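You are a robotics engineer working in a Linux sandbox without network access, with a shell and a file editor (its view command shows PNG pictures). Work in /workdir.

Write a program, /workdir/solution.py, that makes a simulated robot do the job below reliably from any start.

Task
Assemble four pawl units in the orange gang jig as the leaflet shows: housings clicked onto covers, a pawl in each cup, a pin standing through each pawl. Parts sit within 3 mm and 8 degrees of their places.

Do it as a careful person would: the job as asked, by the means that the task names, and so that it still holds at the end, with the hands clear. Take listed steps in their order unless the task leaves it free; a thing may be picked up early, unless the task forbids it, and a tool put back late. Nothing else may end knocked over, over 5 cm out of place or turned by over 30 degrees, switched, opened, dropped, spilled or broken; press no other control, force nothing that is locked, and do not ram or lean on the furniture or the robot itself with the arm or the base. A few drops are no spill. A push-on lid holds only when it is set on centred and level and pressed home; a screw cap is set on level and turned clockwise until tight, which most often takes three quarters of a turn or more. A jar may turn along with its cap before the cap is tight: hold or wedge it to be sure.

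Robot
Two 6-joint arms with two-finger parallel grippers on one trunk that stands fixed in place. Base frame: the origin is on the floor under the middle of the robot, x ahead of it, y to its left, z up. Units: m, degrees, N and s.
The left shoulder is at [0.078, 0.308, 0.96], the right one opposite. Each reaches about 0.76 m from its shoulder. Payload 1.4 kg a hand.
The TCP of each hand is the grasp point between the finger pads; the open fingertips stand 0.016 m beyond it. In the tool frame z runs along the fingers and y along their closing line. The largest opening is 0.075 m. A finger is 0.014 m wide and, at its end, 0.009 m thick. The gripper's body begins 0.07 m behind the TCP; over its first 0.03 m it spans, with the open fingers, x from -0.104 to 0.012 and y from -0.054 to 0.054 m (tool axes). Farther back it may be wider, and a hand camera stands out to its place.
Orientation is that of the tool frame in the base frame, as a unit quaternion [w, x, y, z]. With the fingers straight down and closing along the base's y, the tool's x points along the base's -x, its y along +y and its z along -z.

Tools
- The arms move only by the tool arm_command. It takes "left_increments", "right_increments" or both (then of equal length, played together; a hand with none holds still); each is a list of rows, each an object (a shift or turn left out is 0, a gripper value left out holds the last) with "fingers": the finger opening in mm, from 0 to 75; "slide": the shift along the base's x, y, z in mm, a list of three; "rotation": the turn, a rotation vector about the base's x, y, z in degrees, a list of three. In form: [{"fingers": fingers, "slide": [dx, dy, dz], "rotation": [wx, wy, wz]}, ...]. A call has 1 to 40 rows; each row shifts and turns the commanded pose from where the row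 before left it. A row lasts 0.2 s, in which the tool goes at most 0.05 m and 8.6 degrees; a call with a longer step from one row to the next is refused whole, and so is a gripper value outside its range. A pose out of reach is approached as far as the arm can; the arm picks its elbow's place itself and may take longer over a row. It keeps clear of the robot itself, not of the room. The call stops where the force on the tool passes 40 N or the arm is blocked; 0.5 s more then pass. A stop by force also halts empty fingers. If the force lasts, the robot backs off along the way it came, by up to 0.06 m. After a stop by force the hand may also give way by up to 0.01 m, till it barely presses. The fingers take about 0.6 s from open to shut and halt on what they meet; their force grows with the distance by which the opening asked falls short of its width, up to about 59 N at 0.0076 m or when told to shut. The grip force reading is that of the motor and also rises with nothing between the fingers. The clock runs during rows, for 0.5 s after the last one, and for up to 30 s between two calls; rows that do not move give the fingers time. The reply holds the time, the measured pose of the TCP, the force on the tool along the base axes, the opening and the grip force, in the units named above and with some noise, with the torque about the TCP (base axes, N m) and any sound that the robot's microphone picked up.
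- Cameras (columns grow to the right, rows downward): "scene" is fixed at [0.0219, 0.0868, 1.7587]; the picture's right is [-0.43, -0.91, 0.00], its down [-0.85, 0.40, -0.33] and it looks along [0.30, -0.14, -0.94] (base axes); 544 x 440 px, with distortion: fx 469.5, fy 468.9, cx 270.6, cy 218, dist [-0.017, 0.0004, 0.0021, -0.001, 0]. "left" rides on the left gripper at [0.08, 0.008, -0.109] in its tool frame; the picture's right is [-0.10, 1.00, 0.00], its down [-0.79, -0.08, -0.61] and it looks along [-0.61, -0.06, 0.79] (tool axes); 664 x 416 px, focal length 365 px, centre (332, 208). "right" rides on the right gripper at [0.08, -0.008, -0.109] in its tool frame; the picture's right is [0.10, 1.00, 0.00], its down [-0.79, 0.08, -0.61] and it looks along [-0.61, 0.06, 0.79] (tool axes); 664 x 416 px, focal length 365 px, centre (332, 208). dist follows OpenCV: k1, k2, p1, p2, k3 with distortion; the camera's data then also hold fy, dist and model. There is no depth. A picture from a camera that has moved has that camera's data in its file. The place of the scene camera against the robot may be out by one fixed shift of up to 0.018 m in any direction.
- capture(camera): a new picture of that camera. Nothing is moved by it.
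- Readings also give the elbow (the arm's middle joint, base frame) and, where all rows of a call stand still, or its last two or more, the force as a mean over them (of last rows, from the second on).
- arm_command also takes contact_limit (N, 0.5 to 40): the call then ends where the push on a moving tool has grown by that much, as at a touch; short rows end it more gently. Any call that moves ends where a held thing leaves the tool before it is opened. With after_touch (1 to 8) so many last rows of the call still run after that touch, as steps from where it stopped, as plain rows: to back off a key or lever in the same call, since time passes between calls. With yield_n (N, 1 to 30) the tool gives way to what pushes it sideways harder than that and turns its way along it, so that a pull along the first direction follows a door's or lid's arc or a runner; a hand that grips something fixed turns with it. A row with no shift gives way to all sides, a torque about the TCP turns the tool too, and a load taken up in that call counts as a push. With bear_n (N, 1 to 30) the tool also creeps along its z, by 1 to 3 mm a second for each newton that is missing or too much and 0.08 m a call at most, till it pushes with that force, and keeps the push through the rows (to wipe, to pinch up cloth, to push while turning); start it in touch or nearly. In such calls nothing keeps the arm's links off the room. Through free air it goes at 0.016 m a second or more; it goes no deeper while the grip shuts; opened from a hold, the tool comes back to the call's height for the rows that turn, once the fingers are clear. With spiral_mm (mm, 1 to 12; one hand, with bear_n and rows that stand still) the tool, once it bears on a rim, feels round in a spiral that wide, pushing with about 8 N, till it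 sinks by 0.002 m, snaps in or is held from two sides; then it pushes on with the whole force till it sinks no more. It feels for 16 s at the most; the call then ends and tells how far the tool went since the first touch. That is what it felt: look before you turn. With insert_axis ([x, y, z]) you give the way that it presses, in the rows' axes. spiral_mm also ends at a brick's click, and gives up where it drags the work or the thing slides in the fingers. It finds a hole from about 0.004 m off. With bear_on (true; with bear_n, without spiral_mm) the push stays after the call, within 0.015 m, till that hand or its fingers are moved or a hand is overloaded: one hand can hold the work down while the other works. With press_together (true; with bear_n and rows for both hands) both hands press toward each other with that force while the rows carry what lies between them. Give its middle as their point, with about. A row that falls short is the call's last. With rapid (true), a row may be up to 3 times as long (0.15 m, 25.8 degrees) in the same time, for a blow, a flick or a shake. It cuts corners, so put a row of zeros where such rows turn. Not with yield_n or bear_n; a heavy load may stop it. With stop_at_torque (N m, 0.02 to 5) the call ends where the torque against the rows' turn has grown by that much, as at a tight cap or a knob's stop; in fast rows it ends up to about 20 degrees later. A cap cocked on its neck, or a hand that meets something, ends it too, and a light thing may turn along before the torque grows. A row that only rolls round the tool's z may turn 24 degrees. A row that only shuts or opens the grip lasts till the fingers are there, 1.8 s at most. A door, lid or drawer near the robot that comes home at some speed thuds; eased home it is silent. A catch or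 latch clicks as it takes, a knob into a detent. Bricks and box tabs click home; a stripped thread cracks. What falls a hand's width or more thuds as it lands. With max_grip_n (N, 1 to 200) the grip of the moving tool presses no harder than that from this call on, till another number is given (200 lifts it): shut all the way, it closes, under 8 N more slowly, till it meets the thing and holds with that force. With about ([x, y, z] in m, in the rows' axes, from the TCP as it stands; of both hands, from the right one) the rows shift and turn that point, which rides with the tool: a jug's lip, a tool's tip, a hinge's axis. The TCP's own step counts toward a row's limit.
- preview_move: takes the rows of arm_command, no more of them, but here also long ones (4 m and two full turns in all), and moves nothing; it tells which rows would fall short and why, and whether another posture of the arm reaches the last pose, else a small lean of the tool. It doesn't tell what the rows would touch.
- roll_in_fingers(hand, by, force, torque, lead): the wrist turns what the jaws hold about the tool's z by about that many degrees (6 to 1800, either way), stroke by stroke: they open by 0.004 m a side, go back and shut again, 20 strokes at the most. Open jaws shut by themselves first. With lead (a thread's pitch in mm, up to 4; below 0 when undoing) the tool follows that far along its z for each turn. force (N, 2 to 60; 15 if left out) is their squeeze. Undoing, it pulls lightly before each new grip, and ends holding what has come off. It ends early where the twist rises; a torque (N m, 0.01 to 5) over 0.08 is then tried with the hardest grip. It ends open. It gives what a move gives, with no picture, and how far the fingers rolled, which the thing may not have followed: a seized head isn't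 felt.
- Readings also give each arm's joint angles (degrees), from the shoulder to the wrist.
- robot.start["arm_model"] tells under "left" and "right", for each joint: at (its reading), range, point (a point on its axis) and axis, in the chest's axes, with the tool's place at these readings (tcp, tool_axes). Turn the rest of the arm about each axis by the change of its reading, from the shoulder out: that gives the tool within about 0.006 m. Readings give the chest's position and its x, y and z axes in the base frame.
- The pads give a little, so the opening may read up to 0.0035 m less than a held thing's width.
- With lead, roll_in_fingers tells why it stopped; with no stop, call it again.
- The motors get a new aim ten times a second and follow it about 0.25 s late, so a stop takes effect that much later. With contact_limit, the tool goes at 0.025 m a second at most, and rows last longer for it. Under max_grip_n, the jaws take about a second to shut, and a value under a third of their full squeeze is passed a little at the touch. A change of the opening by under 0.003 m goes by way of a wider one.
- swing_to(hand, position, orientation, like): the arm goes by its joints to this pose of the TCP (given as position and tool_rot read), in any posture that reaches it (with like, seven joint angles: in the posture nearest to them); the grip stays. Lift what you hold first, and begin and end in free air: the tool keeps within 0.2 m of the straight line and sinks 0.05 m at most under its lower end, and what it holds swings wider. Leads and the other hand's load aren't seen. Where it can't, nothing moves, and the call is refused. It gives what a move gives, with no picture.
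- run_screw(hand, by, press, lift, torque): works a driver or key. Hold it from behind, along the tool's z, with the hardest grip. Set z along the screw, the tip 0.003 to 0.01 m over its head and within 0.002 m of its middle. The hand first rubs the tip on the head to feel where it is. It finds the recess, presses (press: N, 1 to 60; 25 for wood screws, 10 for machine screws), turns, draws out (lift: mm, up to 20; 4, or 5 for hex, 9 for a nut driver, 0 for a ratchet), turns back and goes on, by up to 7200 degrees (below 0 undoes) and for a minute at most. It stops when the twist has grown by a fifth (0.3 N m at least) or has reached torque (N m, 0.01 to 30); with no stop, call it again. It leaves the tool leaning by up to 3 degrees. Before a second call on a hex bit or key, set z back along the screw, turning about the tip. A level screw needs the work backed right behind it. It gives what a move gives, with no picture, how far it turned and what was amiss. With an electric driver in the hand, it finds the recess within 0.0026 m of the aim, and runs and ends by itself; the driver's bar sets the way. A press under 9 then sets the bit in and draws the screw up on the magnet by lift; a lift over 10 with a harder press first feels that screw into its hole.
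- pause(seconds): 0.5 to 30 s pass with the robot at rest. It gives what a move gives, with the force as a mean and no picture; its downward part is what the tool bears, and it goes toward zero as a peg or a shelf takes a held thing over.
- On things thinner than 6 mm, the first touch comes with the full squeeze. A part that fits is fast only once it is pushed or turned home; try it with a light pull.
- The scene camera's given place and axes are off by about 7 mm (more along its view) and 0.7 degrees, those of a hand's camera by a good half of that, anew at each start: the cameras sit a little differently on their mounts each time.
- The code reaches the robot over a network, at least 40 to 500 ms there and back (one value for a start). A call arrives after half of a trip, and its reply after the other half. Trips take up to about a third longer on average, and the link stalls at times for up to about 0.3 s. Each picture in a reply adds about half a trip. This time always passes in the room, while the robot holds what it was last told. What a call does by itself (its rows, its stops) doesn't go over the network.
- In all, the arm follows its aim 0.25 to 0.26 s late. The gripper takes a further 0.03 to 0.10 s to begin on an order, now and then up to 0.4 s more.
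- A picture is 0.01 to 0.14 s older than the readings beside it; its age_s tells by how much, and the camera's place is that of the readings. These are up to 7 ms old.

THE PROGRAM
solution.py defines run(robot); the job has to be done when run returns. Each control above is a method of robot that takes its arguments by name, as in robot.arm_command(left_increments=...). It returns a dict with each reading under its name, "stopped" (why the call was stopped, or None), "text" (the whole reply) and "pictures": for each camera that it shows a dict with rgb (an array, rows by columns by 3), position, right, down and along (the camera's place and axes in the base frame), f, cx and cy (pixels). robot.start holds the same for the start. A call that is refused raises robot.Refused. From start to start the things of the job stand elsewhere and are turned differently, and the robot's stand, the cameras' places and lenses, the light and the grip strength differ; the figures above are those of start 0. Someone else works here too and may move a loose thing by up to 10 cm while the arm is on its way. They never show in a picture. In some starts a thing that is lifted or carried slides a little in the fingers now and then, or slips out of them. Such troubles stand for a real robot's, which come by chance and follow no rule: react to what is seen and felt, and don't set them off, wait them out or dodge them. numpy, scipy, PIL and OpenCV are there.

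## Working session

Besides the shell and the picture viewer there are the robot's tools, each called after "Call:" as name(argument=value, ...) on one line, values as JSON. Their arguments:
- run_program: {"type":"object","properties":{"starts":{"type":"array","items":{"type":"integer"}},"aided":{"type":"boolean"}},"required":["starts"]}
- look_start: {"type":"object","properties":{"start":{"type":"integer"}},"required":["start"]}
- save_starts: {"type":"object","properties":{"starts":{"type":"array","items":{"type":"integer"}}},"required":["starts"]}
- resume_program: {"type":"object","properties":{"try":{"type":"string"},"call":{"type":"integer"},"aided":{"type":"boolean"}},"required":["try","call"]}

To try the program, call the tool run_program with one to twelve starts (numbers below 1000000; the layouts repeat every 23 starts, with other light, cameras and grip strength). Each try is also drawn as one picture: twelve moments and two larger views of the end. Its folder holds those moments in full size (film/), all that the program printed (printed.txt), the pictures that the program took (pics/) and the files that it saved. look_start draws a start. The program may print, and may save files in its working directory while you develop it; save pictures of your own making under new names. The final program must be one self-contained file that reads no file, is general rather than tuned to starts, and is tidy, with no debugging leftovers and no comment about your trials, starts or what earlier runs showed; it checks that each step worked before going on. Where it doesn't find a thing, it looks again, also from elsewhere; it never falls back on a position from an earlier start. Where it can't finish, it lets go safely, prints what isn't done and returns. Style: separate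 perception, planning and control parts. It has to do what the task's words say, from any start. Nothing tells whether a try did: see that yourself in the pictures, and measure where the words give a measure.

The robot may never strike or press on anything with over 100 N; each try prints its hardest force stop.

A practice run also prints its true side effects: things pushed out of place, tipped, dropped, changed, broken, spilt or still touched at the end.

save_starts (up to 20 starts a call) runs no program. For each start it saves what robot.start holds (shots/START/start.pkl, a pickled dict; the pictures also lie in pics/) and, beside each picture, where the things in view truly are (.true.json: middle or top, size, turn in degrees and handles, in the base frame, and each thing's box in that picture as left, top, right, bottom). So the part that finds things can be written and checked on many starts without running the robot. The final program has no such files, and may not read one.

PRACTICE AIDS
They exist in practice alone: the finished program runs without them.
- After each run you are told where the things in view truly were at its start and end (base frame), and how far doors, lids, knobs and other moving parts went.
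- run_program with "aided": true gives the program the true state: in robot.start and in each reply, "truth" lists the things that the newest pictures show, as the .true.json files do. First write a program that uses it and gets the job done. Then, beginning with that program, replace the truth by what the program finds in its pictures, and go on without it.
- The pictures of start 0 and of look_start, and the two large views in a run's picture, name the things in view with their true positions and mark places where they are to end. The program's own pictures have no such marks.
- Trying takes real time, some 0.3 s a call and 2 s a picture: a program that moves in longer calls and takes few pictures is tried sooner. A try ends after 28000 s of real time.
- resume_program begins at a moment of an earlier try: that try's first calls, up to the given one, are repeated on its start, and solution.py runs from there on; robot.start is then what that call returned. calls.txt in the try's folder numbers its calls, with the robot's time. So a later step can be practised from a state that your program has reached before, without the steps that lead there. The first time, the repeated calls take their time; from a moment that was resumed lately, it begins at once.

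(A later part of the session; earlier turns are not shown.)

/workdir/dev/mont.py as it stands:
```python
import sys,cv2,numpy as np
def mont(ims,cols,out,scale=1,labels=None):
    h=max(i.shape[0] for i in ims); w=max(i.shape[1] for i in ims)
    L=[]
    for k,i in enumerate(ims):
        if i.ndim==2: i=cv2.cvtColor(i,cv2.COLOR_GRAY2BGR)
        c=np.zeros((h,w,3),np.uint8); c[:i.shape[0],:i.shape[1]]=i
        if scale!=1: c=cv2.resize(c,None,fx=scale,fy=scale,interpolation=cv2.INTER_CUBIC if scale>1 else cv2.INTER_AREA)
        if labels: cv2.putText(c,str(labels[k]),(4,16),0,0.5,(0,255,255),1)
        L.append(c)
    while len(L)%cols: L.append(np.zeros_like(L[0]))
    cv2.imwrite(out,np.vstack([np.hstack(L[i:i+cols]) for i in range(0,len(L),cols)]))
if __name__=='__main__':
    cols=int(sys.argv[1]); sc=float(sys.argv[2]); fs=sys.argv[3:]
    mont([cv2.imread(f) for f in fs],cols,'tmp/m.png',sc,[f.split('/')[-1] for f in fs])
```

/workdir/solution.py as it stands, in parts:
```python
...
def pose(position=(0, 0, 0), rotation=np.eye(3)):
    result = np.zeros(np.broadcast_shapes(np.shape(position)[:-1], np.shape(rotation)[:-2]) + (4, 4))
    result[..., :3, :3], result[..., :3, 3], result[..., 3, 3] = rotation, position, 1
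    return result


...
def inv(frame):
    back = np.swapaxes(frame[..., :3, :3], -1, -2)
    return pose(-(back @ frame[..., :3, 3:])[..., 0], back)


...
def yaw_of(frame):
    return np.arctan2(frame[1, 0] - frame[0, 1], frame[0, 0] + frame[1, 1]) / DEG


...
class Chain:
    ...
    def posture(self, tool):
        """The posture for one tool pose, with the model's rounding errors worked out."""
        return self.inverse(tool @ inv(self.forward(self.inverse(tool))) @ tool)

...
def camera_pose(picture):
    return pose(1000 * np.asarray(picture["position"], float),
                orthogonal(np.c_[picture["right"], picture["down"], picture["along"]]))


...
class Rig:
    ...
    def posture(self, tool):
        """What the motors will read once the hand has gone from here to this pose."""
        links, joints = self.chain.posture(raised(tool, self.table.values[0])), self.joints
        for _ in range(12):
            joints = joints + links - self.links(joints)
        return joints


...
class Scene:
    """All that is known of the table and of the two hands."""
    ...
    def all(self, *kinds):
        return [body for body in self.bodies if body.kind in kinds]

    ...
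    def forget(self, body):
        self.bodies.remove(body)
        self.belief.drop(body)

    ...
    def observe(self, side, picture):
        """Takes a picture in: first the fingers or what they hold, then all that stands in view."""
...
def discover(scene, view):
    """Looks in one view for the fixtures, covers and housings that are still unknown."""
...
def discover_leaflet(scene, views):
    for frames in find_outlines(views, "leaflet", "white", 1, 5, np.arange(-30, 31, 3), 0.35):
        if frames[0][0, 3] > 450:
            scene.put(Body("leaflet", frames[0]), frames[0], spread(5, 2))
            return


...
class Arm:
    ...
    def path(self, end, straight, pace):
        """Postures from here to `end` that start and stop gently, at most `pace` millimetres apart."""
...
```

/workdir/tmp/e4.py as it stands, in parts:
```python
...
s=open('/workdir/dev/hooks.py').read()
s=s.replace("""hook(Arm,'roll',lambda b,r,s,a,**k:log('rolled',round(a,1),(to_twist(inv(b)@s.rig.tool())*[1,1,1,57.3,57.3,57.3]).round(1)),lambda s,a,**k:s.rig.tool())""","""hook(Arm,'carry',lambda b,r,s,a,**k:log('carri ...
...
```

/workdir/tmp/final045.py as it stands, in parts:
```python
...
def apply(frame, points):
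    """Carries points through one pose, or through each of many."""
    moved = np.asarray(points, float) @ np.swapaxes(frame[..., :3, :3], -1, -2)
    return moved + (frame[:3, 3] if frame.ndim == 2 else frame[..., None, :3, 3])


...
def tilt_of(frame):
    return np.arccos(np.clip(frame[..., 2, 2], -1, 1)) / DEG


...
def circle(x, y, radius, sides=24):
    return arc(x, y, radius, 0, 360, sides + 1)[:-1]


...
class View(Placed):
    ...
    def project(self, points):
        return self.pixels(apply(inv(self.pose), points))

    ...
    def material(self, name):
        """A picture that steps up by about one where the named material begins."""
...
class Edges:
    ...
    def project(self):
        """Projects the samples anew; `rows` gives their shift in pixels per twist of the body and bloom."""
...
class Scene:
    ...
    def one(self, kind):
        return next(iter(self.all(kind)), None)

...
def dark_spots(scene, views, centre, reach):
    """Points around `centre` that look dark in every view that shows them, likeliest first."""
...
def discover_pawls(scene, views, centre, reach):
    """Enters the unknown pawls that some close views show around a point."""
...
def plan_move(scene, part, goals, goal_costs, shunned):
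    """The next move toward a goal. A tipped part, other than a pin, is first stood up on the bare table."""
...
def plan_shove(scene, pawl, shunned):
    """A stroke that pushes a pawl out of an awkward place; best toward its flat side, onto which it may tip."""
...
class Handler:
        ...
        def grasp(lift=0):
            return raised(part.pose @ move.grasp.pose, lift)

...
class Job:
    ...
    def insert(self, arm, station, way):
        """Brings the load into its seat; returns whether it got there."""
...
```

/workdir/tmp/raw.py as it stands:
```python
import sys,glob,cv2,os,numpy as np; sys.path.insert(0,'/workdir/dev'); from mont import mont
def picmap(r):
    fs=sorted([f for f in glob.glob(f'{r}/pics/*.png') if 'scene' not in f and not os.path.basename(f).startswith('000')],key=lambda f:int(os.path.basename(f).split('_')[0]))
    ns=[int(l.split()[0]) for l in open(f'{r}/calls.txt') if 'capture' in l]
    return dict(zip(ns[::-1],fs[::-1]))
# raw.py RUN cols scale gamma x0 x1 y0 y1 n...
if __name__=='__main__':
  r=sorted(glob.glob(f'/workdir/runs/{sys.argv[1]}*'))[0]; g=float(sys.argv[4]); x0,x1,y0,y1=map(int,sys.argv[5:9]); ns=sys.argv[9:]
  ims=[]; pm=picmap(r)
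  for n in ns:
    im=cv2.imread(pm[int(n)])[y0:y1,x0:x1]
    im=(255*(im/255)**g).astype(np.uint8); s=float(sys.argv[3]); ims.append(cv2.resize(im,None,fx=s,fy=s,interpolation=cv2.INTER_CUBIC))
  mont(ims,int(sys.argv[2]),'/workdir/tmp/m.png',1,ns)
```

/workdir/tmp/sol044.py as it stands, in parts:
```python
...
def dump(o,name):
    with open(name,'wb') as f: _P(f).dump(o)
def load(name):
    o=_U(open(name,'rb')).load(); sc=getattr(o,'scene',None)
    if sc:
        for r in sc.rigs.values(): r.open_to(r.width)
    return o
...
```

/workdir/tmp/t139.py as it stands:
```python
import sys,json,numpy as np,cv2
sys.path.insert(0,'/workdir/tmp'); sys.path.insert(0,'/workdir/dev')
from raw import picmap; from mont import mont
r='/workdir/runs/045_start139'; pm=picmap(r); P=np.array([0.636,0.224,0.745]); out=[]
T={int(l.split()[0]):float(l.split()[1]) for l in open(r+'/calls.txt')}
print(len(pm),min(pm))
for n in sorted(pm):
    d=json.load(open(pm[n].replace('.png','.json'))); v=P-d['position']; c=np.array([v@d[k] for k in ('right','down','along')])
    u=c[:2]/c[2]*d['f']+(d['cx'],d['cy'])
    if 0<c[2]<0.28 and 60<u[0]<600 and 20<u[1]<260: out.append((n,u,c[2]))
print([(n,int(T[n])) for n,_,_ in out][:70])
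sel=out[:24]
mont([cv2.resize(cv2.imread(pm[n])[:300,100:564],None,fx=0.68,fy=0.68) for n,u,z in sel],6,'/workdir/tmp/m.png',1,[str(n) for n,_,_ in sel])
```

```bash
cd /workdir; cat src/h_arm.py | sed -n 1,140p; grep -n "leaflet" -A12 src/c_models.py | head -70; cat mk.sh; python3 tmp/t139.py
```

```text
# ============================================================================
# Control
# ============================================================================

class Trouble(Exception):
    """A step did not work out; the job goes on from what is seen next."""


class Lag:
    """How far the joints rest behind their command.

    Its terms are an offset of the commanded pose as it is reckoned here, each joint's friction, and
    the friction's growth with load. The robot scatters each call's command anew.
    """

    SCATTER = spread(0.55, 0.13)

    def __init__(self, chain):
        self.chain = chain
        self.terms = np.r_[np.zeros(6), 0.16, 0.18, 0.22, 0.22, 0.25, 0.2, 0, 0.024, np.zeros(4)] * DEG
        self.cov = np.diag(np.repeat([0, 0.06 * DEG, 0.008 * DEG], 6) ** 2)
        self.doubt(0.2, 0.05)

    def doubt(self, shift, angle):
        self.cov[:6, :6] += spread(shift, angle)

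    def causes(self, joints, directions):
        return np.c_[np.linalg.inv(self.chain.jacobian(joints)), np.diag(directions),
                     np.diag(directions * np.abs(self.chain.loads(joints)))]

    def predict(self, joints, directions):
        """The lag of joints that have moved in the given directions; with none, the middle of their friction."""
        return self.causes(joints, directions) @ self.terms

    def learn(self, joints, steps, lags):
        """Takes in the lags of the joints that have clearly moved, and hands over the offset that they show."""
        moved = np.abs(steps) > 0.5 * DEG
        causes = self.causes(joints, np.sign(steps))[moved]
        noise = causes[:, :6] @ self.SCATTER @ causes[:, :6].T + (0.08 * DEG) ** 2 * np.eye(len(causes))
        expected = causes @ self.cov @ causes.T + noise
        gain, bound = self.cov @ causes.T @ np.linalg.inv(expected), np.maximum(DEG, 2.5 * np.sqrt(np.diag(expected)))
        self.terms += gain @ np.clip(lags[moved] - causes @ self.terms, -bound, bound)
        self.cov -= gain @ causes @ self.cov
        self.doubt(0.03, 0.01)
        offset, self.terms = self.terms[:6], np.r_[np.zeros(6), self.terms[6:]]
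        return offset


class Arm:
    """Moves one hand to true poses, making up for the soft joints."""

    SHOULDER, WRIST = 1, [3, 4]
    SETTLE = [{}] * 3

    def __init__(self, robot, scene, side):
        self.robot, self.scene, self.side, self.rig = robot, scene, side, scene.rigs[side]
        self.aim = self.sent = tool_pose(robot.start, side)
        self.lag, self.parked, self.gripped = Lag(self.rig.chain), False, 0.0

    def send(self, rows, **options):
        try:
            reply = self.robot.arm_command(**{self.side + "_increments": rows}, **options)
        except self.robot.Refused as refusal:
            self.aim = self.sent
            raise Trouble("a move was refused: %s" % refusal) from refusal
        self.sent = self.aim
        self.rig.read(reply)
        if self.rig.held and "snap" in reply["text"]:
            self.rig.held.clicked = True
        return reply

    def command(self, rows, **options):
        """Plays rows. Where they are cut short, the arm first comes to rest, which shows its commanded pose."""
        reply = self.send(rows, **options)
        if reply["stopped"] or "out of reach" in reply["text"]:
            self.aim = self.sent = tool_pose(self.send(2 * self.SETTLE), self.side)
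            self.lag.doubt(3, 0.5)
            raise Trouble("the arm was stopped: %s" % (reply["stopped"] or "out of reach"))
        return reply

    def lost_hold(self):
        return self.rig.width < max(self.gripped - 2.5, 0.9)

    def look(self):
        return self.scene.observe(self.side, self.robot.capture(camera=self.side)["pictures"][self.side])

    def aim_for(self, joints, directions):
        return self.rig.chain.forward(joints + self.lag.predict(joints, directions))

    def nudge(self, steps, rows=(), **options):
        """Moves some joints a little, and leaves the others in the middle of their friction."""
        self.command(self.rows_to(self.aim_for(self.rig.joints + steps, np.sign(steps))) + list(rows), **options)

    def fingers(self, width, **options):
        self.nudge(np.zeros(6), [*self.SETTLE, {"fingers": float(width)}], **options)

    def carry(self, tool, **options):
        """Shuts the fingers, goes to a pose close by and opens them, all in one call so that the hand doesn't stray."""
        end, shut, opened = self.posture_for(tool), {"fingers": 0.0}, {"fingers": float(self.rig.width)}
        rows = [*self.rows_to(self.aim_for(self.rig.joints, np.zeros(6))), *self.SETTLE, shut, {}]
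        self.command([*rows, *self.rows_along(end, True, 7), *self.SETTLE, opened], **options)

    def path(self, end, straight, pace):
        """Postures from here to `end` that start and stop gently, at most `pace` millimetres apart."""
        chain, start = self.rig.chain, self.rig.joints
        first, last, sweep = chain.forward(start), chain.forward(end), np.abs(end - start)[:4].max() / DEG
        for count in itertools.count(int(max(3, sweep / 3, 2.3 * np.sqrt(sweep)))):
            shares = np.sin(np.linspace(0, np.pi / 2, count + 1))[:, None] ** 2
            postures = start + shares * (end - start)
            if straight:
                turns = Rotation.from_rotvec(shares * rotvec(inv(first) @ last)).as_matrix()
                line = chain.inverse(pose(first[:3, 3] + shares * (last - first)[:3, 3], first[:3, :3] @ turns))
                postures += np.nan_to_num(line - line[0] - shares * (line[-1] - line[0]))
            tools = chain.forward(postures)
            steps = inv(tools[:-1]) @ tools[1:]
            if np.linalg.norm(steps[:, :3, 3], axis=1).max() < pace \
                    and np.linalg.norm(rotvec(steps), axis=1).max() < min(7.2, pace / 3) * DEG:
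                return postures[1:]

    def posture_for(self, tool):
        posture = self.rig.posture(tool)
        if not self.rig.chain.slack(posture) > 0.5:
            raise Trouble("a pose is out of reach")
        return posture

    def directions_to(self, end):
        return np.sign(end - self.rig.joints) * (np.abs(end - self.rig.joints) > 0.04 * DEG)

    def move(self, tool, straight=True, pace=15, touching=False):
        """Goes to a pose. A move that may end `touching` something tells nothing of the joints' lag."""
        start, end = self.rig.joints, self.posture_for(tool)
        rows, commanded = self.rows_along(end, straight, pace), end + self.lag.predict(end, self.directions_to(end))
        self.parked = False
        for first in range(0, len(rows), 39):
            reply = self.command(rows[first:first + 39] + [{}])
        if not touching:
            offset = self.lag.learn(end, end - start, commanded - self.rig.joints)
            self.aim = self.sent = pose(self.aim[:3, 3] - offset[:3], rot(-offset[3:]) @ self.aim[:3, :3])
86:def leaflet_shape():
87-    """The stand, with the origin in the middle of its front foot."""
88-    foot = Solid(np.roll(box(0, 30, -210, 210), 2, 0), 0, 1, rim="white", marked=3)
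89-    return Shape([Solid(box(8, 193, -202, 202), 0, 267, box(92, 101, -202, 202)), foot], 4, 8)
90-
91-
92-def lug_solids(places, z0, z1, around=(0, 0), side=None):
93-    for x, y in places:
94-        outward = unit((0, y) if x > 0 else np.subtract((x, y), around))
95-        heading = np.arctan2(outward[1], outward[0]) / DEG
96-        end = arc(x, y, 2.3, heading - 90, heading + 90, 7)
97-        yield Solid(np.vstack([end[0] - 3.2 * outward, end, end[-1] - 3.2 * outward]), z0, z1, rim="white", side=side)
98-        yield Solid(circle(x, y, 0.86, 6), z0, z1, rim="white", bore=True)
--
149:          "leaflet": leaflet_shape, "cover": cover_shape, "housing": housing_shape,
150-          "pawl": pawl_shape, "pin": pin_shape}
151-
152-
153-@functools.cache
154-def shape_of(kind):
155-    return SHAPES[kind]()
156-
157-
158-class Chain:
159-    """The nominal kinematics of one arm: a slewing joint, three pitch joints, yaw and roll."""
160-
161-    def __init__(self, start, side):
#!/bin/bash
# mk.sh [experiment]: build solution.py; with an experiment file, add the development wrapper
cd /workdir; cat src/*.py > solution.py
if [ -n "$1" ]; then cat dev/draw.py dev/wrap.py dev/hooks.py "$@" >> solution.py; fi
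python3 -m py_compile solution.py && wc -l solution.py
1110 1
[(231, 482), (234, 489), (237, 498), (241, 517), (244, 523), (246, 529), (249, 555), (251, 558), (253, 561), (257, 565), (259, 568), (261, 571), (295, 643), (297, 646), (299, 648), (308, 657), (317, 666), (321, 670), (323, 673), (325, 678), (364, 730), (369, 752), (371, 754), (373, 757), (380, 764), (387, 770), (391, 777), (396, 787), (398, 791), (400, 797), (404, 815), (406, 818), (408, 820), (424, 838), (452, 894), (454, 898), (457, 905), (460, 915), (462, 919), (465, 929), (476, 966), (478, 969), (481, 978), (483, 988), (485, 993), (489, 1009), (491, 1014), (497, 1036), (566, 1254), (568, 1260), (597, 1361), (599, 1365), (602, 1372), (622, 1431), (817, 1928), (819, 1933), (822, 1942), (827, 1970), (830, 1978), (832, 1983), (834, 1990), (836, 1995), (838, 2000), (841, 2013), (844, 2026), (847, 2035), (849, 2041), (851, 2046), (854, 2053), (861, 2078)]
```

```bash
cd /workdir; cat > tmp/r139.py <<'EOF'
import sys,json,pickle,time,numpy as np,cv2
sys.path[:0]=['/workdir/tmp','/workdir']
from raw import picmap
import solution as S
from solution import *
r='/workdir/runs/045_start139'; pm=picmap(r)
start=pickle.load(open('shots/139/start.pkl','rb'))
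def feed(scene,n):
    f=pm[n]; side='left' if 'left' in f else 'right'; d=json.load(open(f.replace('.png','.json'))); d['rgb']=cv2.imread(f)[...,::-1].copy()
    rig=scene.rigs[side]; rig.angles=rig.chain.posture(camera_pose(d)@inv(rig.mount))
    return scene.observe(side,d)
if __name__=='__main__':
    scene=Scene(start); t=time.time()
    for n in sorted(pm)[:14]:
        discover(scene,feed(scene,n))
    discover_leaflet(scene,scene.views)
    for b in scene.bodies: print(b.kind,b.pose[:3,3].round(1),round(yaw_of(b.pose),1))
    for b in scene.all('cover','housing'): scene.forget(b)
    print(time.time()-t, sorted(pm)[:20])
    pickle.dump(scene,open('tmp/s139.pkl','wb'))
    print([(n,pm[n][-9:-4]) for n in sorted(pm) if 385<n<500])
EOF
python3 tmp/r139.py
```

```text
housing [452.2 458.4   0. ] 18.9
housing [381.8 253.    0. ] -98.4
housing [364.6 352.8   0. ] 6.4
jig [4.317e+02 7.330e+01 1.000e-01] 0.5
rack [ 5.880e+02 -1.456e+02 -3.000e-01] 0.5
cover [ 3.587e+02 -1.564e+02  2.000e-01] 15.2
cover [ 4.881e+02 -9.030e+01  2.000e-01] 12.5
housing [ 5.035e+02  3.052e+02 -1.000e-01] -2.4
strip [ 5.849e+02  2.945e+02 -1.000e-01] 0.5
cover [ 4.814e+02 -1.984e+02  1.000e-01] -20.8
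cover [ 649.1 -303.4   -0. ] 23.6
leaflet [640.  35.   0.] 0.0
32.86631464958191 [1, 2, 5, 7, 9, 11, 13, 16, 19, 21, 23, 25, 28, 30, 32, 34, 36, 38, 41, 43]
[(387, '_left'), (391, '_left'), (396, '_left'), (398, '_left'), (400, '_left'), (404, '_left'), (406, '_left'), (408, '_left'), (417, '_left'), (420, '_left'), (422, '_left'), (424, '_left'), (428, '_left'), (430, '_left'), (439, '_left'), (444, '_left'), (446, '_left'), (448, '_left'), (452, '_left'), (454, '_left'), (457, '_left'), (460, '_left'), (462, '_left'), (465, '_left'), (468, '_left'), (470, '_left'), (472, '_left'), (476, '_left'), (478, '_left'), (481, '_left'), (483, '_left'), (485, '_left'), (487, '_left'), (489, '_left'), (491, '_left'), (493, '_left'), (495, '_left'), (497, '_left'), (499, '_left')]
```

```bash
cd /workdir; cat > tmp/r139b.py <<'EOF'
import sys; sys.path.insert(0,'/workdir/tmp')
from r139 import *
import copy
np.set_printoptions(precision=2,suppress=True)
scene=pickle.load(open('tmp/s139.pkl','rb'))
print([ (t['name'],t.get('middle'),t.get('size')) for t in (lambda j: j if isinstance(j,list) else j.get('things',j))(json.load(open('shots/139/pics/000_scene.true.json'))) if 'leaf' in str(t)][:2])
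P=np.array([636,224,5.]); ims=[]
for n in [231,234,237,241,244,246]: feed(scene,n)
for grp in ([396,398,400],[404,406,408],[452,454,457],[460,462,465],[476,478,481],[483,485,489]):
    views=[feed(scene,n) for n in grp]
    spots=list(itertools.islice(dark_spots(scene,views,P+(-20,20,5),110),14))
    print(grp,'spots',[s.round() for s in spots if np.linalg.norm(s-P)<25], len(spots))
    sc=copy.deepcopy(scene)
    for p in sc.all('pawl'): sc.forget(p)
    for p in discover_pawls(sc,sc.views[-3:],P+(-20,20,5),110): print('   pawl',p.middle,round(tilt_of(p.pose)),sc.views[-1].scores[p])
    for v in views:
        u=v.project(P).astype(int)
        a=cv2.getRectSubPix(v.rgb,(100,100),tuple(map(float,u)))[...,::-1]; g=cv2.getRectSubPix(v.material('grey'),(100,100),tuple(map(float,u)))
        ims+= [cv2.resize(a.astype(np.uint8),None,fx=2.4,fy=2.4), cv2.resize(np.dstack([g*255]*3).astype(np.uint8),None,fx=2.4,fy=2.4)]
sys.path.insert(0,'dev'); from mont import mont
mont(ims,6,'/workdir/tmp/m.png',1,['']*len(ims))
pickle.dump(scene,open('tmp/s139b.pkl','wb'))
EOF
python3 tmp/r139b.py
```

```text
[]
[396, 398, 400] spots [array([622., 228.,   8.]), array([630., 226.,   4.]), array([632., 236.,   4.])] 5
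   pawl [595.63 353.82  14.55] 43 (np.float64(0.8690563865064951), np.float64(166.72555251184946))
[404, 406, 408] spots [] 14
[452, 454, 457] spots [array([624., 226.,   8.]), array([632., 228.,   4.]), array([636., 238.,   4.])] 3
   pawl [626.71 228.12   4.77] 160 (np.float64(0.7689941332014035), np.float64(279.0))
[460, 462, 465] spots [array([626., 230.,   8.]), array([620., 230.,  16.]), array([634., 232.,   4.])] 3
[476, 478, 481] spots [array([624., 230.,   8.]), array([632., 228.,   4.])] 4
[483, 485, 489] spots [array([626., 236.,   8.]), array([624., 228.,   4.]), array([618., 232.,  12.])] 4
```

View /workdir/tmp/m.png

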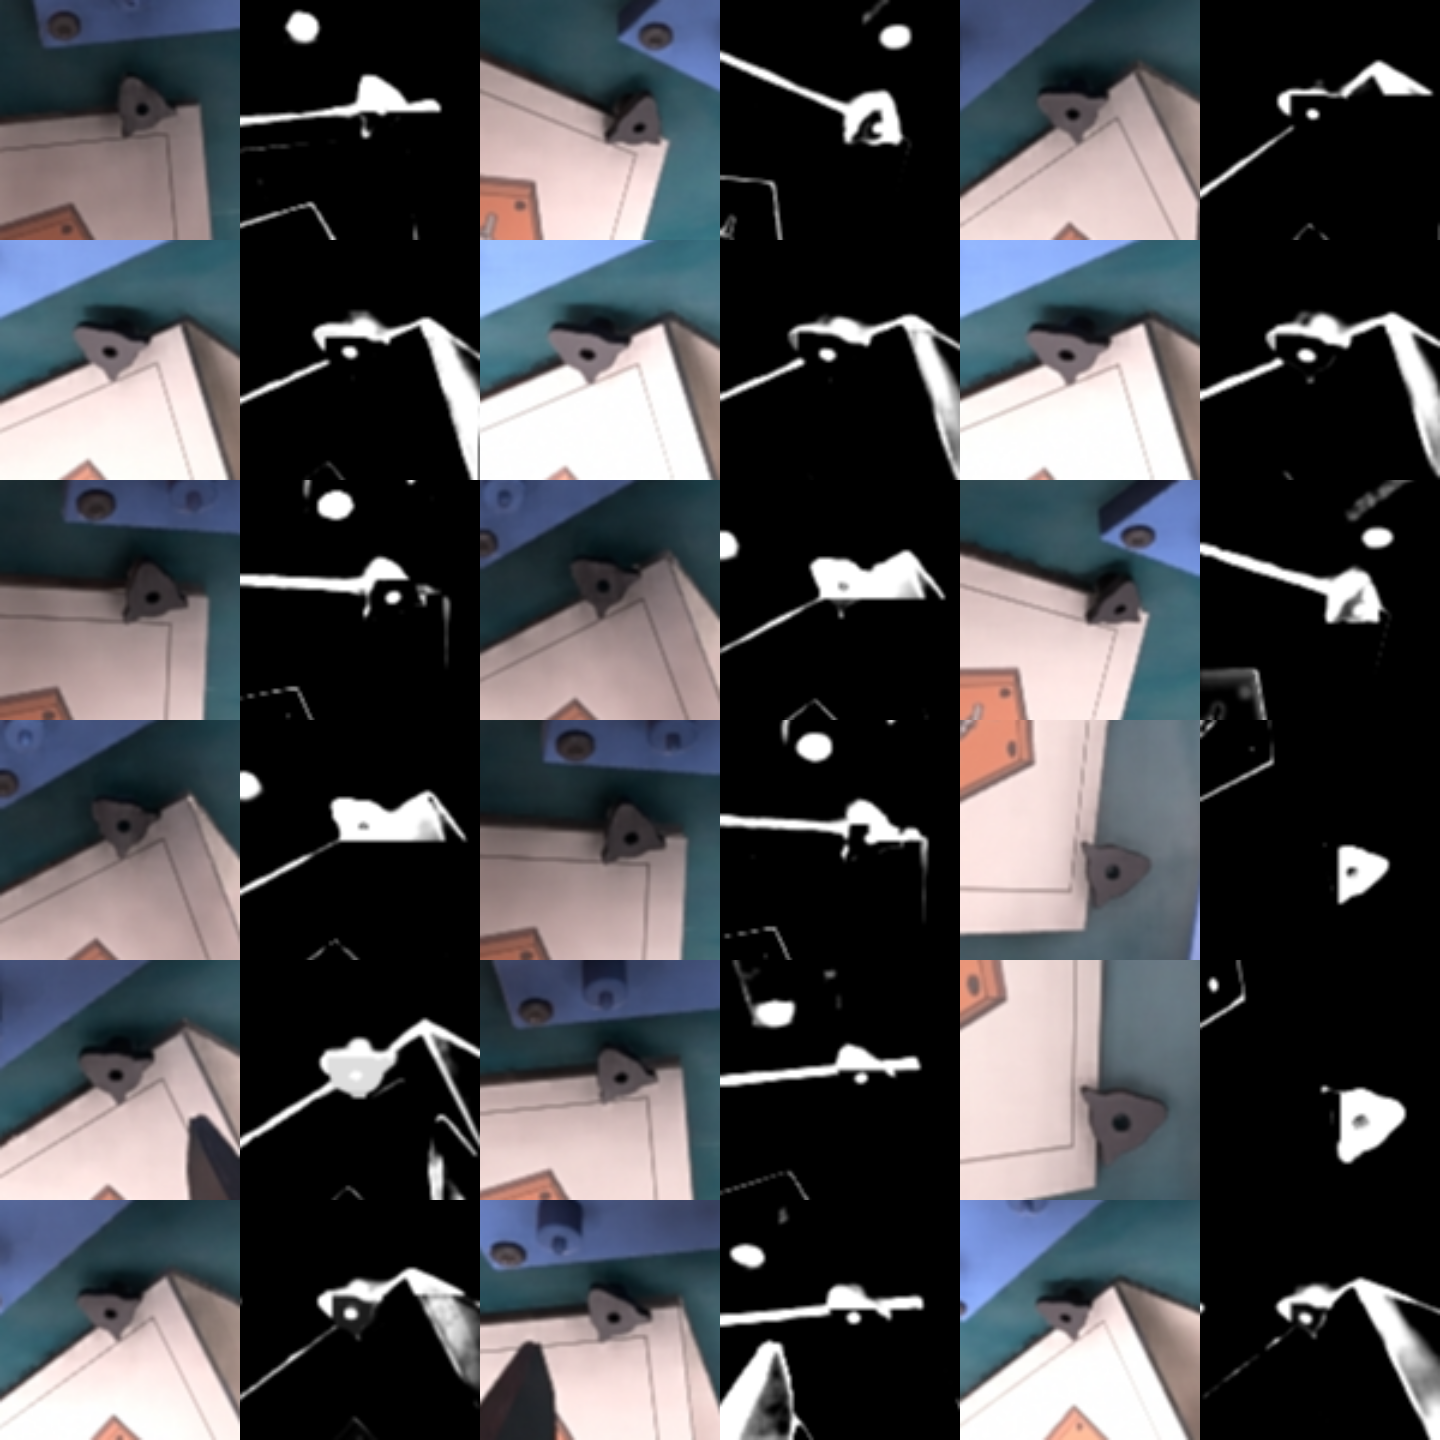

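```bash
cd /workdir; python3 - <<'EOF'
import sys; sys.path.insert(0,'/workdir/tmp')
from raw import picmap
pm=picmap('/workdir/runs/045_start139'); ns=[n for n in sorted(pm) if 228<n<=391]; print(ns,len(ns))
EOF
python3 tmp/raw.py 045_start139 7 0.72 0.7 160 500 0 260 231 234 237 241 244 246 249 251 253 257 259 261 295 297 299 308 317 321 323 325 364 369 371 373 380 387 391; sed -n 290,392p runs/045_start139/calls.txt | awk '{printf "%s:%s ",$1,substr($4,1,3)}'; cat src/j_hands.py | sed -n 1,150p
```

```text
[231, 234, 237, 241, 244, 246, 249, 251, 253, 257, 259, 261, 265, 267, 283, 286, 289, 291, 295, 297, 299, 308, 317, 321, 323, 325, 328, 330, 334, 356, 359, 362, 364, 369, 371, 373, 380, 387, 391] 39
290:arm 291:cap 292:arm 293:arm 294:arm 295:cap 296:arm 297:cap 298:arm 299:cap 300:arm 301:arm 302:arm 303:arm 304:arm 305:arm 306:arm 307:arm 308:cap 309:arm 310:arm 311:arm 312:arm 313:arm 314:arm 315:arm 316:arm 317:cap 318:arm 319:arm 320:arm 321:cap 322:arm 323:cap 324:arm 325:cap 326:arm 327:arm 328:cap 329:arm 330:cap 331:arm 332:arm 333:arm 334:cap 335:arm 336:arm 337:arm 338:arm 339:arm 340:arm 341:arm 342:arm 343:arm 344:arm 345:arm 346:arm 347:arm 348:arm 349:arm 350:arm 351:arm 352:arm 353:arm 354:arm 355:arm 356:cap 357:arm 358:arm 359:cap 360:arm 361:arm 362:cap 363:arm 364:cap 365:arm 366:arm 367:arm 368:arm 369:cap 370:arm 371:cap 372:arm 373:cap 374:arm 375:arm 376:arm 377:arm 378:arm 379:arm 380:cap 381:arm 382:arm 383:arm 384:arm 385:arm 386:arm 387:cap 388:arm 389:arm 390:arm 391:cap 392:arm 

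class Handler:
    """Picks parts up and sets them down, steering by the hand's camera."""

    HOVER = {"cover": 45, "housing": 45, "pawl": 32, "pin": 32}
    GRIP = {"cover": 25, "housing": 30, "pawl": 25, "pin": 45}
    # Where a part is aimed on each try, in millimetres along and across the pads.
    SEARCH = ((0, 0), (0, 0), (0.9, 0), (-0.9, 0), (0, 0.7), (0, -0.7), (1.7, 0), (-1.7, 0), (0, 0))

    def __init__(self, lookout):
        self.lookout, self.scene = lookout, lookout.scene

    def watch(self, arm, touched=(), force=0.3):
        """Takes a picture, allowing that the load and the bodies that it may have touched have moved."""
        if arm.rig.held:
            if arm.lost_hold():
                raise Trouble("the %s has left the fingers" % arm.rig.held.kind)
            self.scene.stir(arm.rig, force * np.array([0.3, 0.1, 0.3]), force * np.array([0.5, 1.5, 0.5]))
        for body in touched:
            self.scene.belief.loosen(body, force ** 2 * spread(0.6, (1.2, 1.2, 4 if body.small else 2)))
        return arm.look()

    def steer(self, arm, wanted, point, across, along, touched=()):
        """Brings a point of the tool to where `wanted`, the tool's pose by the newest picture, has it."""
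        for _ in range(4):
            miss = apply(arm.rig.tool(), point) - apply(wanted(), point)
            if np.linalg.norm(miss[:2]) < across and abs(miss[2]) < along:
                return
            free = arm.creep(wanted(), point, 0.8 * across, 0.8 * along)
            self.watch(arm, touched)
            if not free:
                return

    def confirm(self, arm, part):
        """Takes a picture, which must show a part where it is thought to be."""
        share, length = arm.look().scores.get(part, (0, 0))
        if part.missable and share < part.least_share and length > 30:
            self.lookout.lose(part)
            raise Trouble("a %s is not where it was" % part.kind)

    def hover(self, part, move):
        """Brings the open hand over a part."""
        arm = self.lookout.use(move.side)
        arm.travel(raised(part.pose @ move.grasp.pose, self.HOVER[part.kind]), move.opening)
        self.confirm(arm, part)
        return arm

    def straddle(self, arm, part, move, across, along):
        """Lowers the open fingers round a part."""
        def grasp(lift=0):
            return raised(part.pose @ move.grasp.pose, lift)

        arm.move(grasp(12 if part.small else 18), pace=7)
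        self.confirm(arm, part)
        arm.move(grasp(3 if part.small else 1.5), pace=7)
        arm.look()
        self.steer(arm, grasp, FINGERTIP * UP, across, along)

    def grip(self, part, move, suits):
        """Closes the hand on a part, and does so again while the grip is shallow or isn't one that `suits`.

        A tipped part is kept in whatever grip it gets, since it would tumble if it were let go.
        """
        arm = self.hover(part, move)
        rig, tipped = arm.rig, tilt_of(part.pose) > 12
        for last_try in (False, False, True):
            self.straddle(arm, part, move, *((1.3, 1.0) if part.small else (1.8, 1.6)))
            arm.fingers(0, max_grip_n=self.GRIP[part.kind])
            rig.unsettle(0.3)
            if rig.width > 1 and abs(rig.width - move.grasp.width + 1) < (2.2 if part.small else 3.5):
                self.scene.grab(rig, part, move.grasp)
                arm.gripped = rig.width
                self.watch(arm)
                shortfall = -(inv(move.grasp.settled) @ tool_for(rig, np.eye(4)))[2, 3]
                if last_try or tipped or shortfall < (2 if part.small else 3.5) and suits(rig):
                    return arm
                self.scene.let_go(rig, 0.5, 2)
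            self.scene.belief.loosen(part, spread(0.7, 2))
            arm.fingers(move.opening)
        self.lookout.lose(part)
        raise Trouble("the fingers did not get hold of a %s" % part.kind)

    def twist(self, pawl, move, angle):
        """Turns a pawl where it sits."""
        arm = self.hover(pawl, move)
        self.straddle(arm, pawl, move, 0.7, 0.9)
        turned = pawl.pose @ flat_pose(0, 0, 0, angle)
        arm.carry(turned @ inv(pawl.pose) @ arm.rig.tool(), max_grip_n=self.GRIP["pawl"])
        arm.rig.unsettle(0.3)
        pawl.pose = turned
        self.lift(arm, self.HOVER["pawl"])
        return arm

    def lift(self, arm, height):
        for tool in drawn_back(arm.rig, arm.rig.tool(), (0, 5, 12, 25, 50), height)[:1]:
            arm.move(tool, pace=8)

    def pick(self, part, move, suits):
        arm = self.grip(part, move, suits)
        self.lift(arm, self.HOVER[part.kind])
        self.watch(arm)
        return arm

    def line_up(self, arm, place, across, touched):
        """Brings the load to the pose that `place` gives by the newest picture."""
        rig = arm.rig
        if np.any(np.greater(apart(tool_for(rig, place()), rig.tool()), (30, 15))):
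            arm.travel(tool_for(rig, raised(place(), 22)))
            self.watch(arm, touched)
        for _ in range(2):
            arm.move(tool_for(rig, raised(place(), 1)), pace=7)
            self.watch(arm, touched)
            if np.all(np.less(apart(tool_for(rig, place()), rig.tool()), (5, 2.5))):
                break
        self.steer(arm, lambda: tool_for(rig, place()), foot_of(rig), across, 2, touched)

    def sink(self, arm, place, across, touched):
        """Lowers the load to a pose, or till it touches, and looks."""
        rig = arm.rig
        if rig.held.small:
            arm.creep(tool_for(rig, place), foot_of(rig), across, 0.7)
        else:
            arm.move(tool_for(rig, raised(place, -1.5)), pace=4, touching=True)
        rig.unsettle(0.5)
        self.watch(arm, touched, 1)

    def aims(self, arm, tries):
        """Small shifts of a pose, one for each try."""
        for offset in self.SEARCH[:tries]:
            yield pose(arm.rig.tool()[:3, :2] @ offset * (1, 1, 0) * (1 if arm.rig.held.small else 1.5))

    def lower(self, arm, place, entry, across, play, touched=(), tries=6):
        """Lines the load up at the height `entry` over its place, and brings it down to within `play` of that."""
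        for shift in self.aims(arm, tries):
            self.line_up(arm, lambda: shift @ raised(place(), entry), across, touched)
            self.sink(arm, shift @ place(), across, touched)
            height = (load_pose(arm.rig) - place())[2, 3]
            if height < play and tilt_of(inv(place()) @ load_pose(arm.rig)) < 8:
                return True
            self.lift(arm, max(entry - height, 0) + 6)
            self.watch(arm, touched, 1)
        return False

    def thread(self, arm, place, pawl, housing):
        """Leads a pin through a pawl's bore, and with the pawl on into the hole in the cup's floor."""
        rig, mouth, touched = arm.rig, SEATS["pawl"] + PAWL_HEIGHT - SEATS["pin"], (pawl, housing)

        def bore(height):
            hub = apply(pawl.pose, PAWL_HEIGHT * UP) - place()[:3, 3]
```

View /workdir/tmp/m.png

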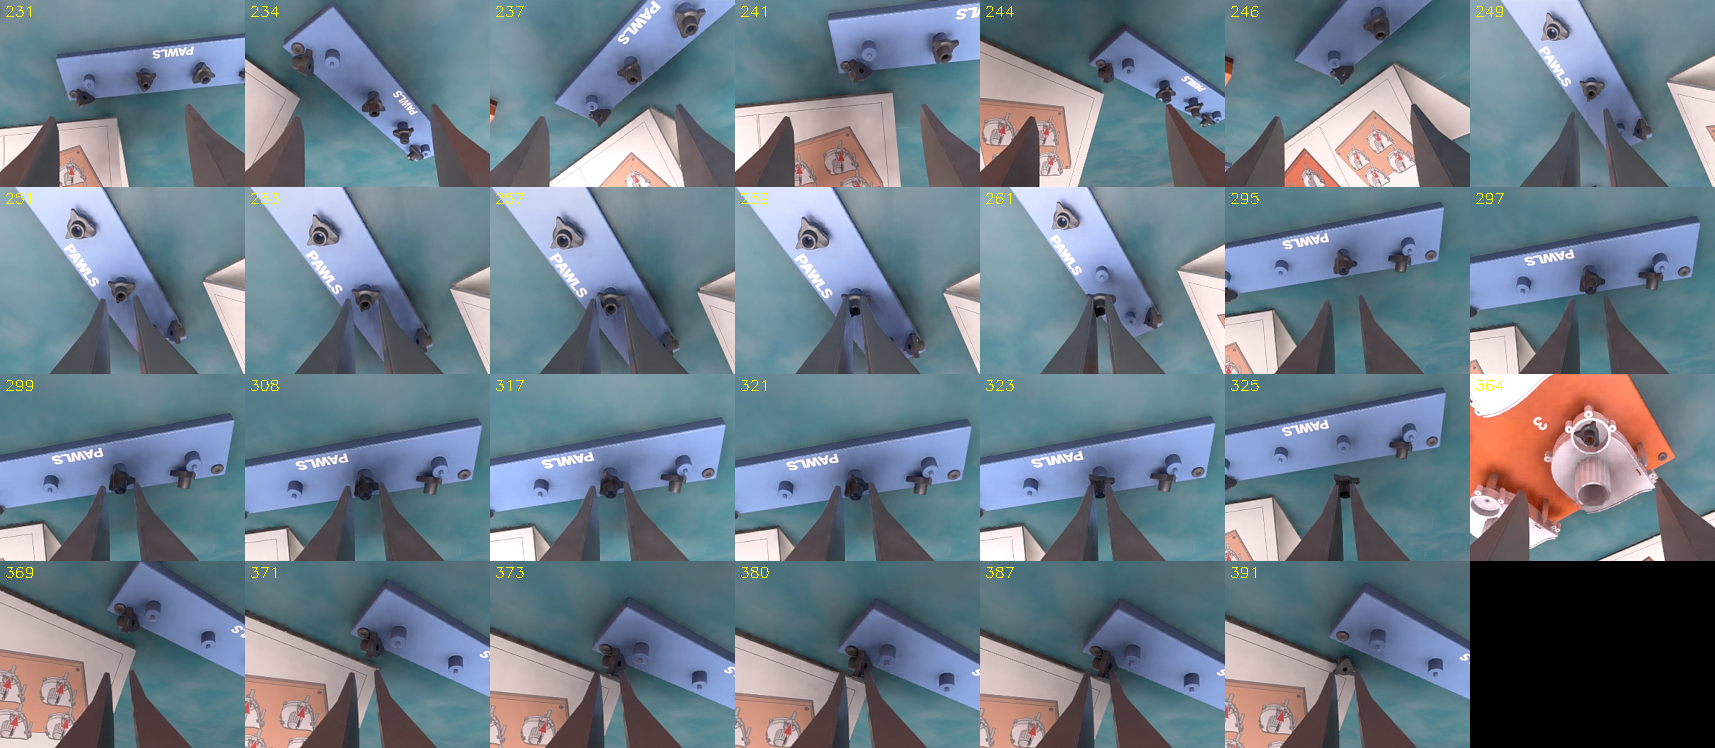

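```bash
cd /workdir; cat > tmp/r139c.py <<'EOF'
import sys; sys.path.insert(0,'/workdir/tmp')
from r139 import *
import copy
np.set_printoptions(precision=2,suppress=True)
scene=pickle.load(open('tmp/s139.pkl','rb'))
P=np.array([636,224,5.])
for n in [231,234,237,241,244,246,396,398,400]: feed(scene,n)
views=[feed(scene,n) for n in (452,454,457)]
pawl=min(discover_pawls(scene,views,P+(-20,20,5),110),key=lambda p:np.linalg.norm(p.middle-P))
print(pawl.pose, scene.one('strip').pose[:3,3], scene.one('leaflet').pose[:3,3])
pickle.dump((scene,pawl),open('tmp/s139c.pkl','wb'))
leaf=scene.one('leaflet'); base=leaf.pose.copy()
for back in (0,3,6,9):
    leaf.pose=pose(np.array([back,0,0.]))@base; t=time.time()
    m=plan_move(scene,pawl,[],[],[]); s=plan_shove(scene,pawl,[])
    print(back, m and (m.side,m.grasp.width,m.grasp.cost,m.opening,(pawl.pose@m.grasp.pose)[:3,2]), s and (s.side,s.start[:3,3],s.end[:3,3],s.start[:3,2]), time.time()-t)
sys.path.insert(0,'dev'); from mont import mont
ims=[]; leaf.pose=base
for v in views:
    im=v.rgb[...,::-1].astype(np.uint8).copy()
    for x,z in ((0,0),(8,0)):
        for p in v.project(apply(leaf.pose,np.c_[np.full(60,x),np.linspace(-210,210,60),np.full(60,z)])): cv2.circle(im,tuple(int(q) for q in p),1,(0,0,255) if x==0 else (0,255,0),-1)
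    ims.append(im[:320])
mont(ims,2,'/workdir/tmp/m.png',1,['']*3)
EOF
python3 tmp/r139c.py; python3 - <<'EOF'
import json,glob
for s in (1,139,5,10):
  for f in glob.glob(f'/workdir/shots/{s}/pics/000_scene.true.json'):
    j=json.load(open(f)); print(s,str(j)[:600]); 
    for t in (j if isinstance(j,list) else list(j.values())[0]):
        if 'leaf' in str(t) or 'sheet' in str(t): print(t)
EOF
```

```text
[[ -0.89  -0.3    0.33 626.6 ]
 [ -0.34   0.94  -0.05 228.99]
 [ -0.3   -0.16  -0.94   9.82]
 [  0.     0.     0.     1.  ]] [585.26 294.14  -0.15] [640.  35.   0.]
0 None None 13.02149486541748
3 None None 11.078094482421875
6 None None 11.36724591255188
9 None None 11.20681357383728
1 {'time_s': 0.0, 'things': [{'name': 'small cover', 'centre': [0.503, -0.092, 0.75], 'size': [0.073, 0.068, 0.019], 'yaw': 12.0, 'tilt': 0, 'foot_top_z': [0.74, 0.759], 'box': [324, 176, 360, 207]}, {'name': 'hub pawl', 'centre': [0.606, 0.349, 0.755], 'size': [0.016, 0.015, 0.01], 'yaw': -94.0, 'tilt': 44, 'foot_top_z': [0.744, 0.766], 'box': [136, 172, 143, 179]}, {'name': 'pivot pin', 'centre': [0.595, -0.084, 0.76], 'size': [0.005, 0.005, 0.025], 'yaw': -90.0, 'tilt': 0, 'foot_top_z': [0.748, 0.773]}, {'name': 'small cover', 'centre': [0.372, -0.157, 0.75], 'size': [0.073, 0.068, 0.019], 'yTraceback (most recent call last):
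  File "<stdin>", line 5, in <module>
TypeError: 'float' object is not iterable
```

View /workdir/tmp/m.png

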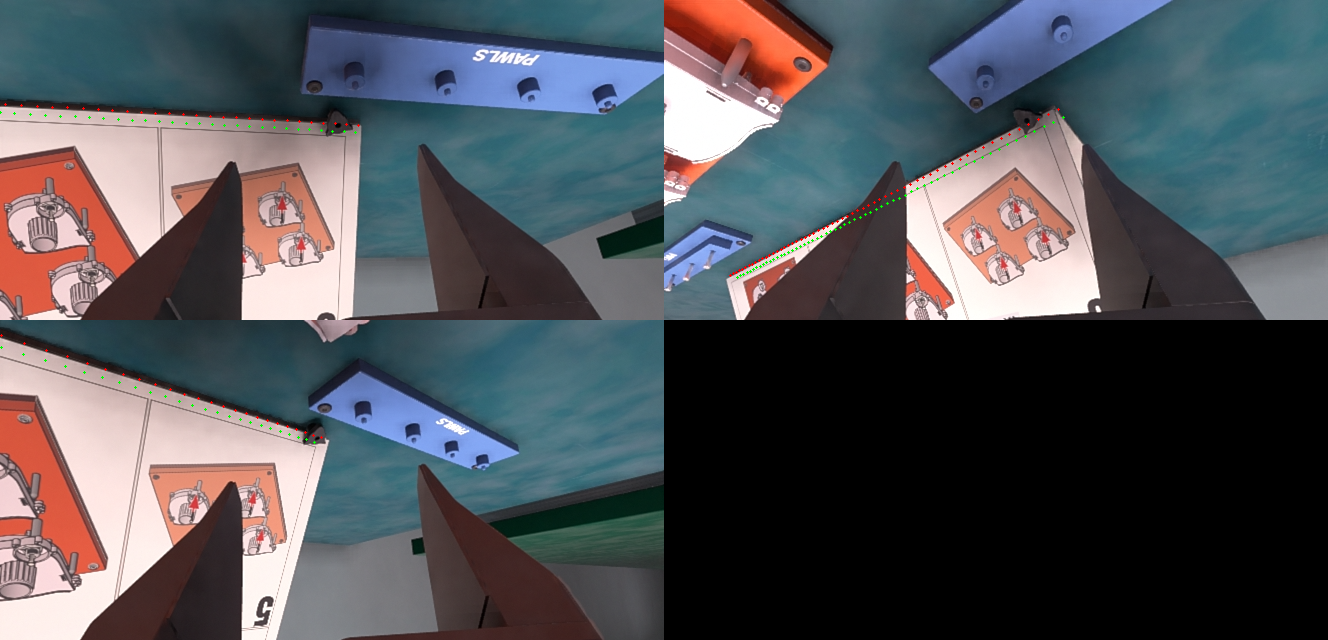

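```bash
cd /workdir; python3 - <<'EOF'
import sys,glob,cv2,numpy as np; sys.path.insert(0,'/workdir/dev'); sys.path.insert(0,'/workdir/tmp')
from mont import mont
from raw import picmap
pm=picmap('/workdir/runs/045_start135'); ns=[n for n in sorted(pm) if n<1194][-120:]
ims=[]
for n in ns:
    im=cv2.imread(pm[n])[62:202,272:392]
    im=(255*(im/255)**0.7).astype(np.uint8)
    ims.append(cv2.resize(im,None,fx=1.05,fy=1.05,interpolation=cv2.INTER_CUBIC))
mont(ims,15,'/workdir/tmp/m.png',1,[str(n) for n in ns])
EOF
sed -n 150,260p src/j_hands.py
```

```text
            hub = apply(pawl.pose, PAWL_HEIGHT * UP) - place()[:3, 3]
            return pose(0.75 * hub * (1, 1, 0) + height * UP) @ place()

        def floor_hole(height):
            return raised(place(), height)

        def depth():
            return mouth - (inv(place()) @ load_pose(rig))[2, 3]

        def entered():
            return depth() > 3 and np.hypot(*(load_pose(rig) - bore(0))[:2, 3]) < 2.6

        def sight():
            """Holds the tip on the camera's sight line to the hub, against whose dark it shows."""
            for below in (2.5, 6, -1):
                eye = inv(rig.held.pose)[:3, 3]
                self.line_up(arm, lambda: bore(mouth - below) @ pose((5 + below) * eye / eye[2]), 2.5, touched)
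                if rig.held in self.scene.views[-1].scores:
                    return

        def probe(hole, start, end, along):
            self.steer(arm, lambda: tool_for(rig, shift @ hole(start)), foot_of(rig), 0.75, along, touched)
            self.sink(arm, shift @ hole(end), 0.75, touched)
            self.scene.rest_tip(pawl, (0, PAWL_HEIGHT))

        for shift in self.aims(arm, len(self.SEARCH)):
            if not entered():
                sight()
                probe(bore, mouth + 3, mouth - 5.5, 1.3)
            if entered():
                probe(floor_hole, mouth - 6, -0.8, 2.2)
                if entered() and depth() > mouth - 3:
                    return True
            arm.creep(raised(rig.tool(), depth() - (6 if entered() else -4)), foot_of(rig), 1.5, 1.2)
            self.watch(arm, touched, 1)
        return False

    def press(self, arm):
        """Bears down on the load, and harder as long as it hasn't clicked; returns whether it is home."""
        rest, part = arm.aim, arm.rig.held
        try:
            for needed, depth in ((True, 13), (not part.clicked, 13), (False, 12), (False, 10)):
                if needed or not part.clicked:
                    arm.shift(-depth * UP, 6)
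            arm.shift((rest - arm.aim)[:3, 3], 4)
        except Trouble as trouble:
            print("Pressing was cut short: %s." % trouble)
            return False
        return part.clicked

    def release(self, arm, stroke=np.zeros(3)):
        """Opens the hand, and draws it up and away, after a stroke if one is given."""
        rig, part = arm.rig, arm.rig.held
        self.scene.let_go(rig, 1, 3)
        arm.fingers(release_width(rig.grasp.width) + 2 * (part.kind == "pin"))
        rig.unsettle(0.3)
        if stroke.any():
            arm.move(pose(stroke - 1.5 * UP) @ rig.tool(), pace=3, touching=True)
        self.lift(arm, self.HOVER[part.kind])

    def shove(self, part, stroke):
        arm, planned = self.lookout.use(stroke.side), part.middle

        def at(tool, lift=0):
            return pose(part.middle - planned + lift * UP) @ tool

        arm.travel(at(stroke.start, 30), 0)
        self.confirm(arm, part)
        arm.move(at(stroke.start, 3 if part.small else 7), pace=7)
        arm.look()
        self.steer(arm, lambda: at(stroke.start), stroke.edge, 2, 0.9)
        self.lookout.lose(part)
        if part.small:
            arm.shift((stroke.end - stroke.start)[:3, 3], 8)
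        else:
            arm.move(at(stroke.end, -1), pace=5, touching=True)
        self.lift(arm, 30)
```

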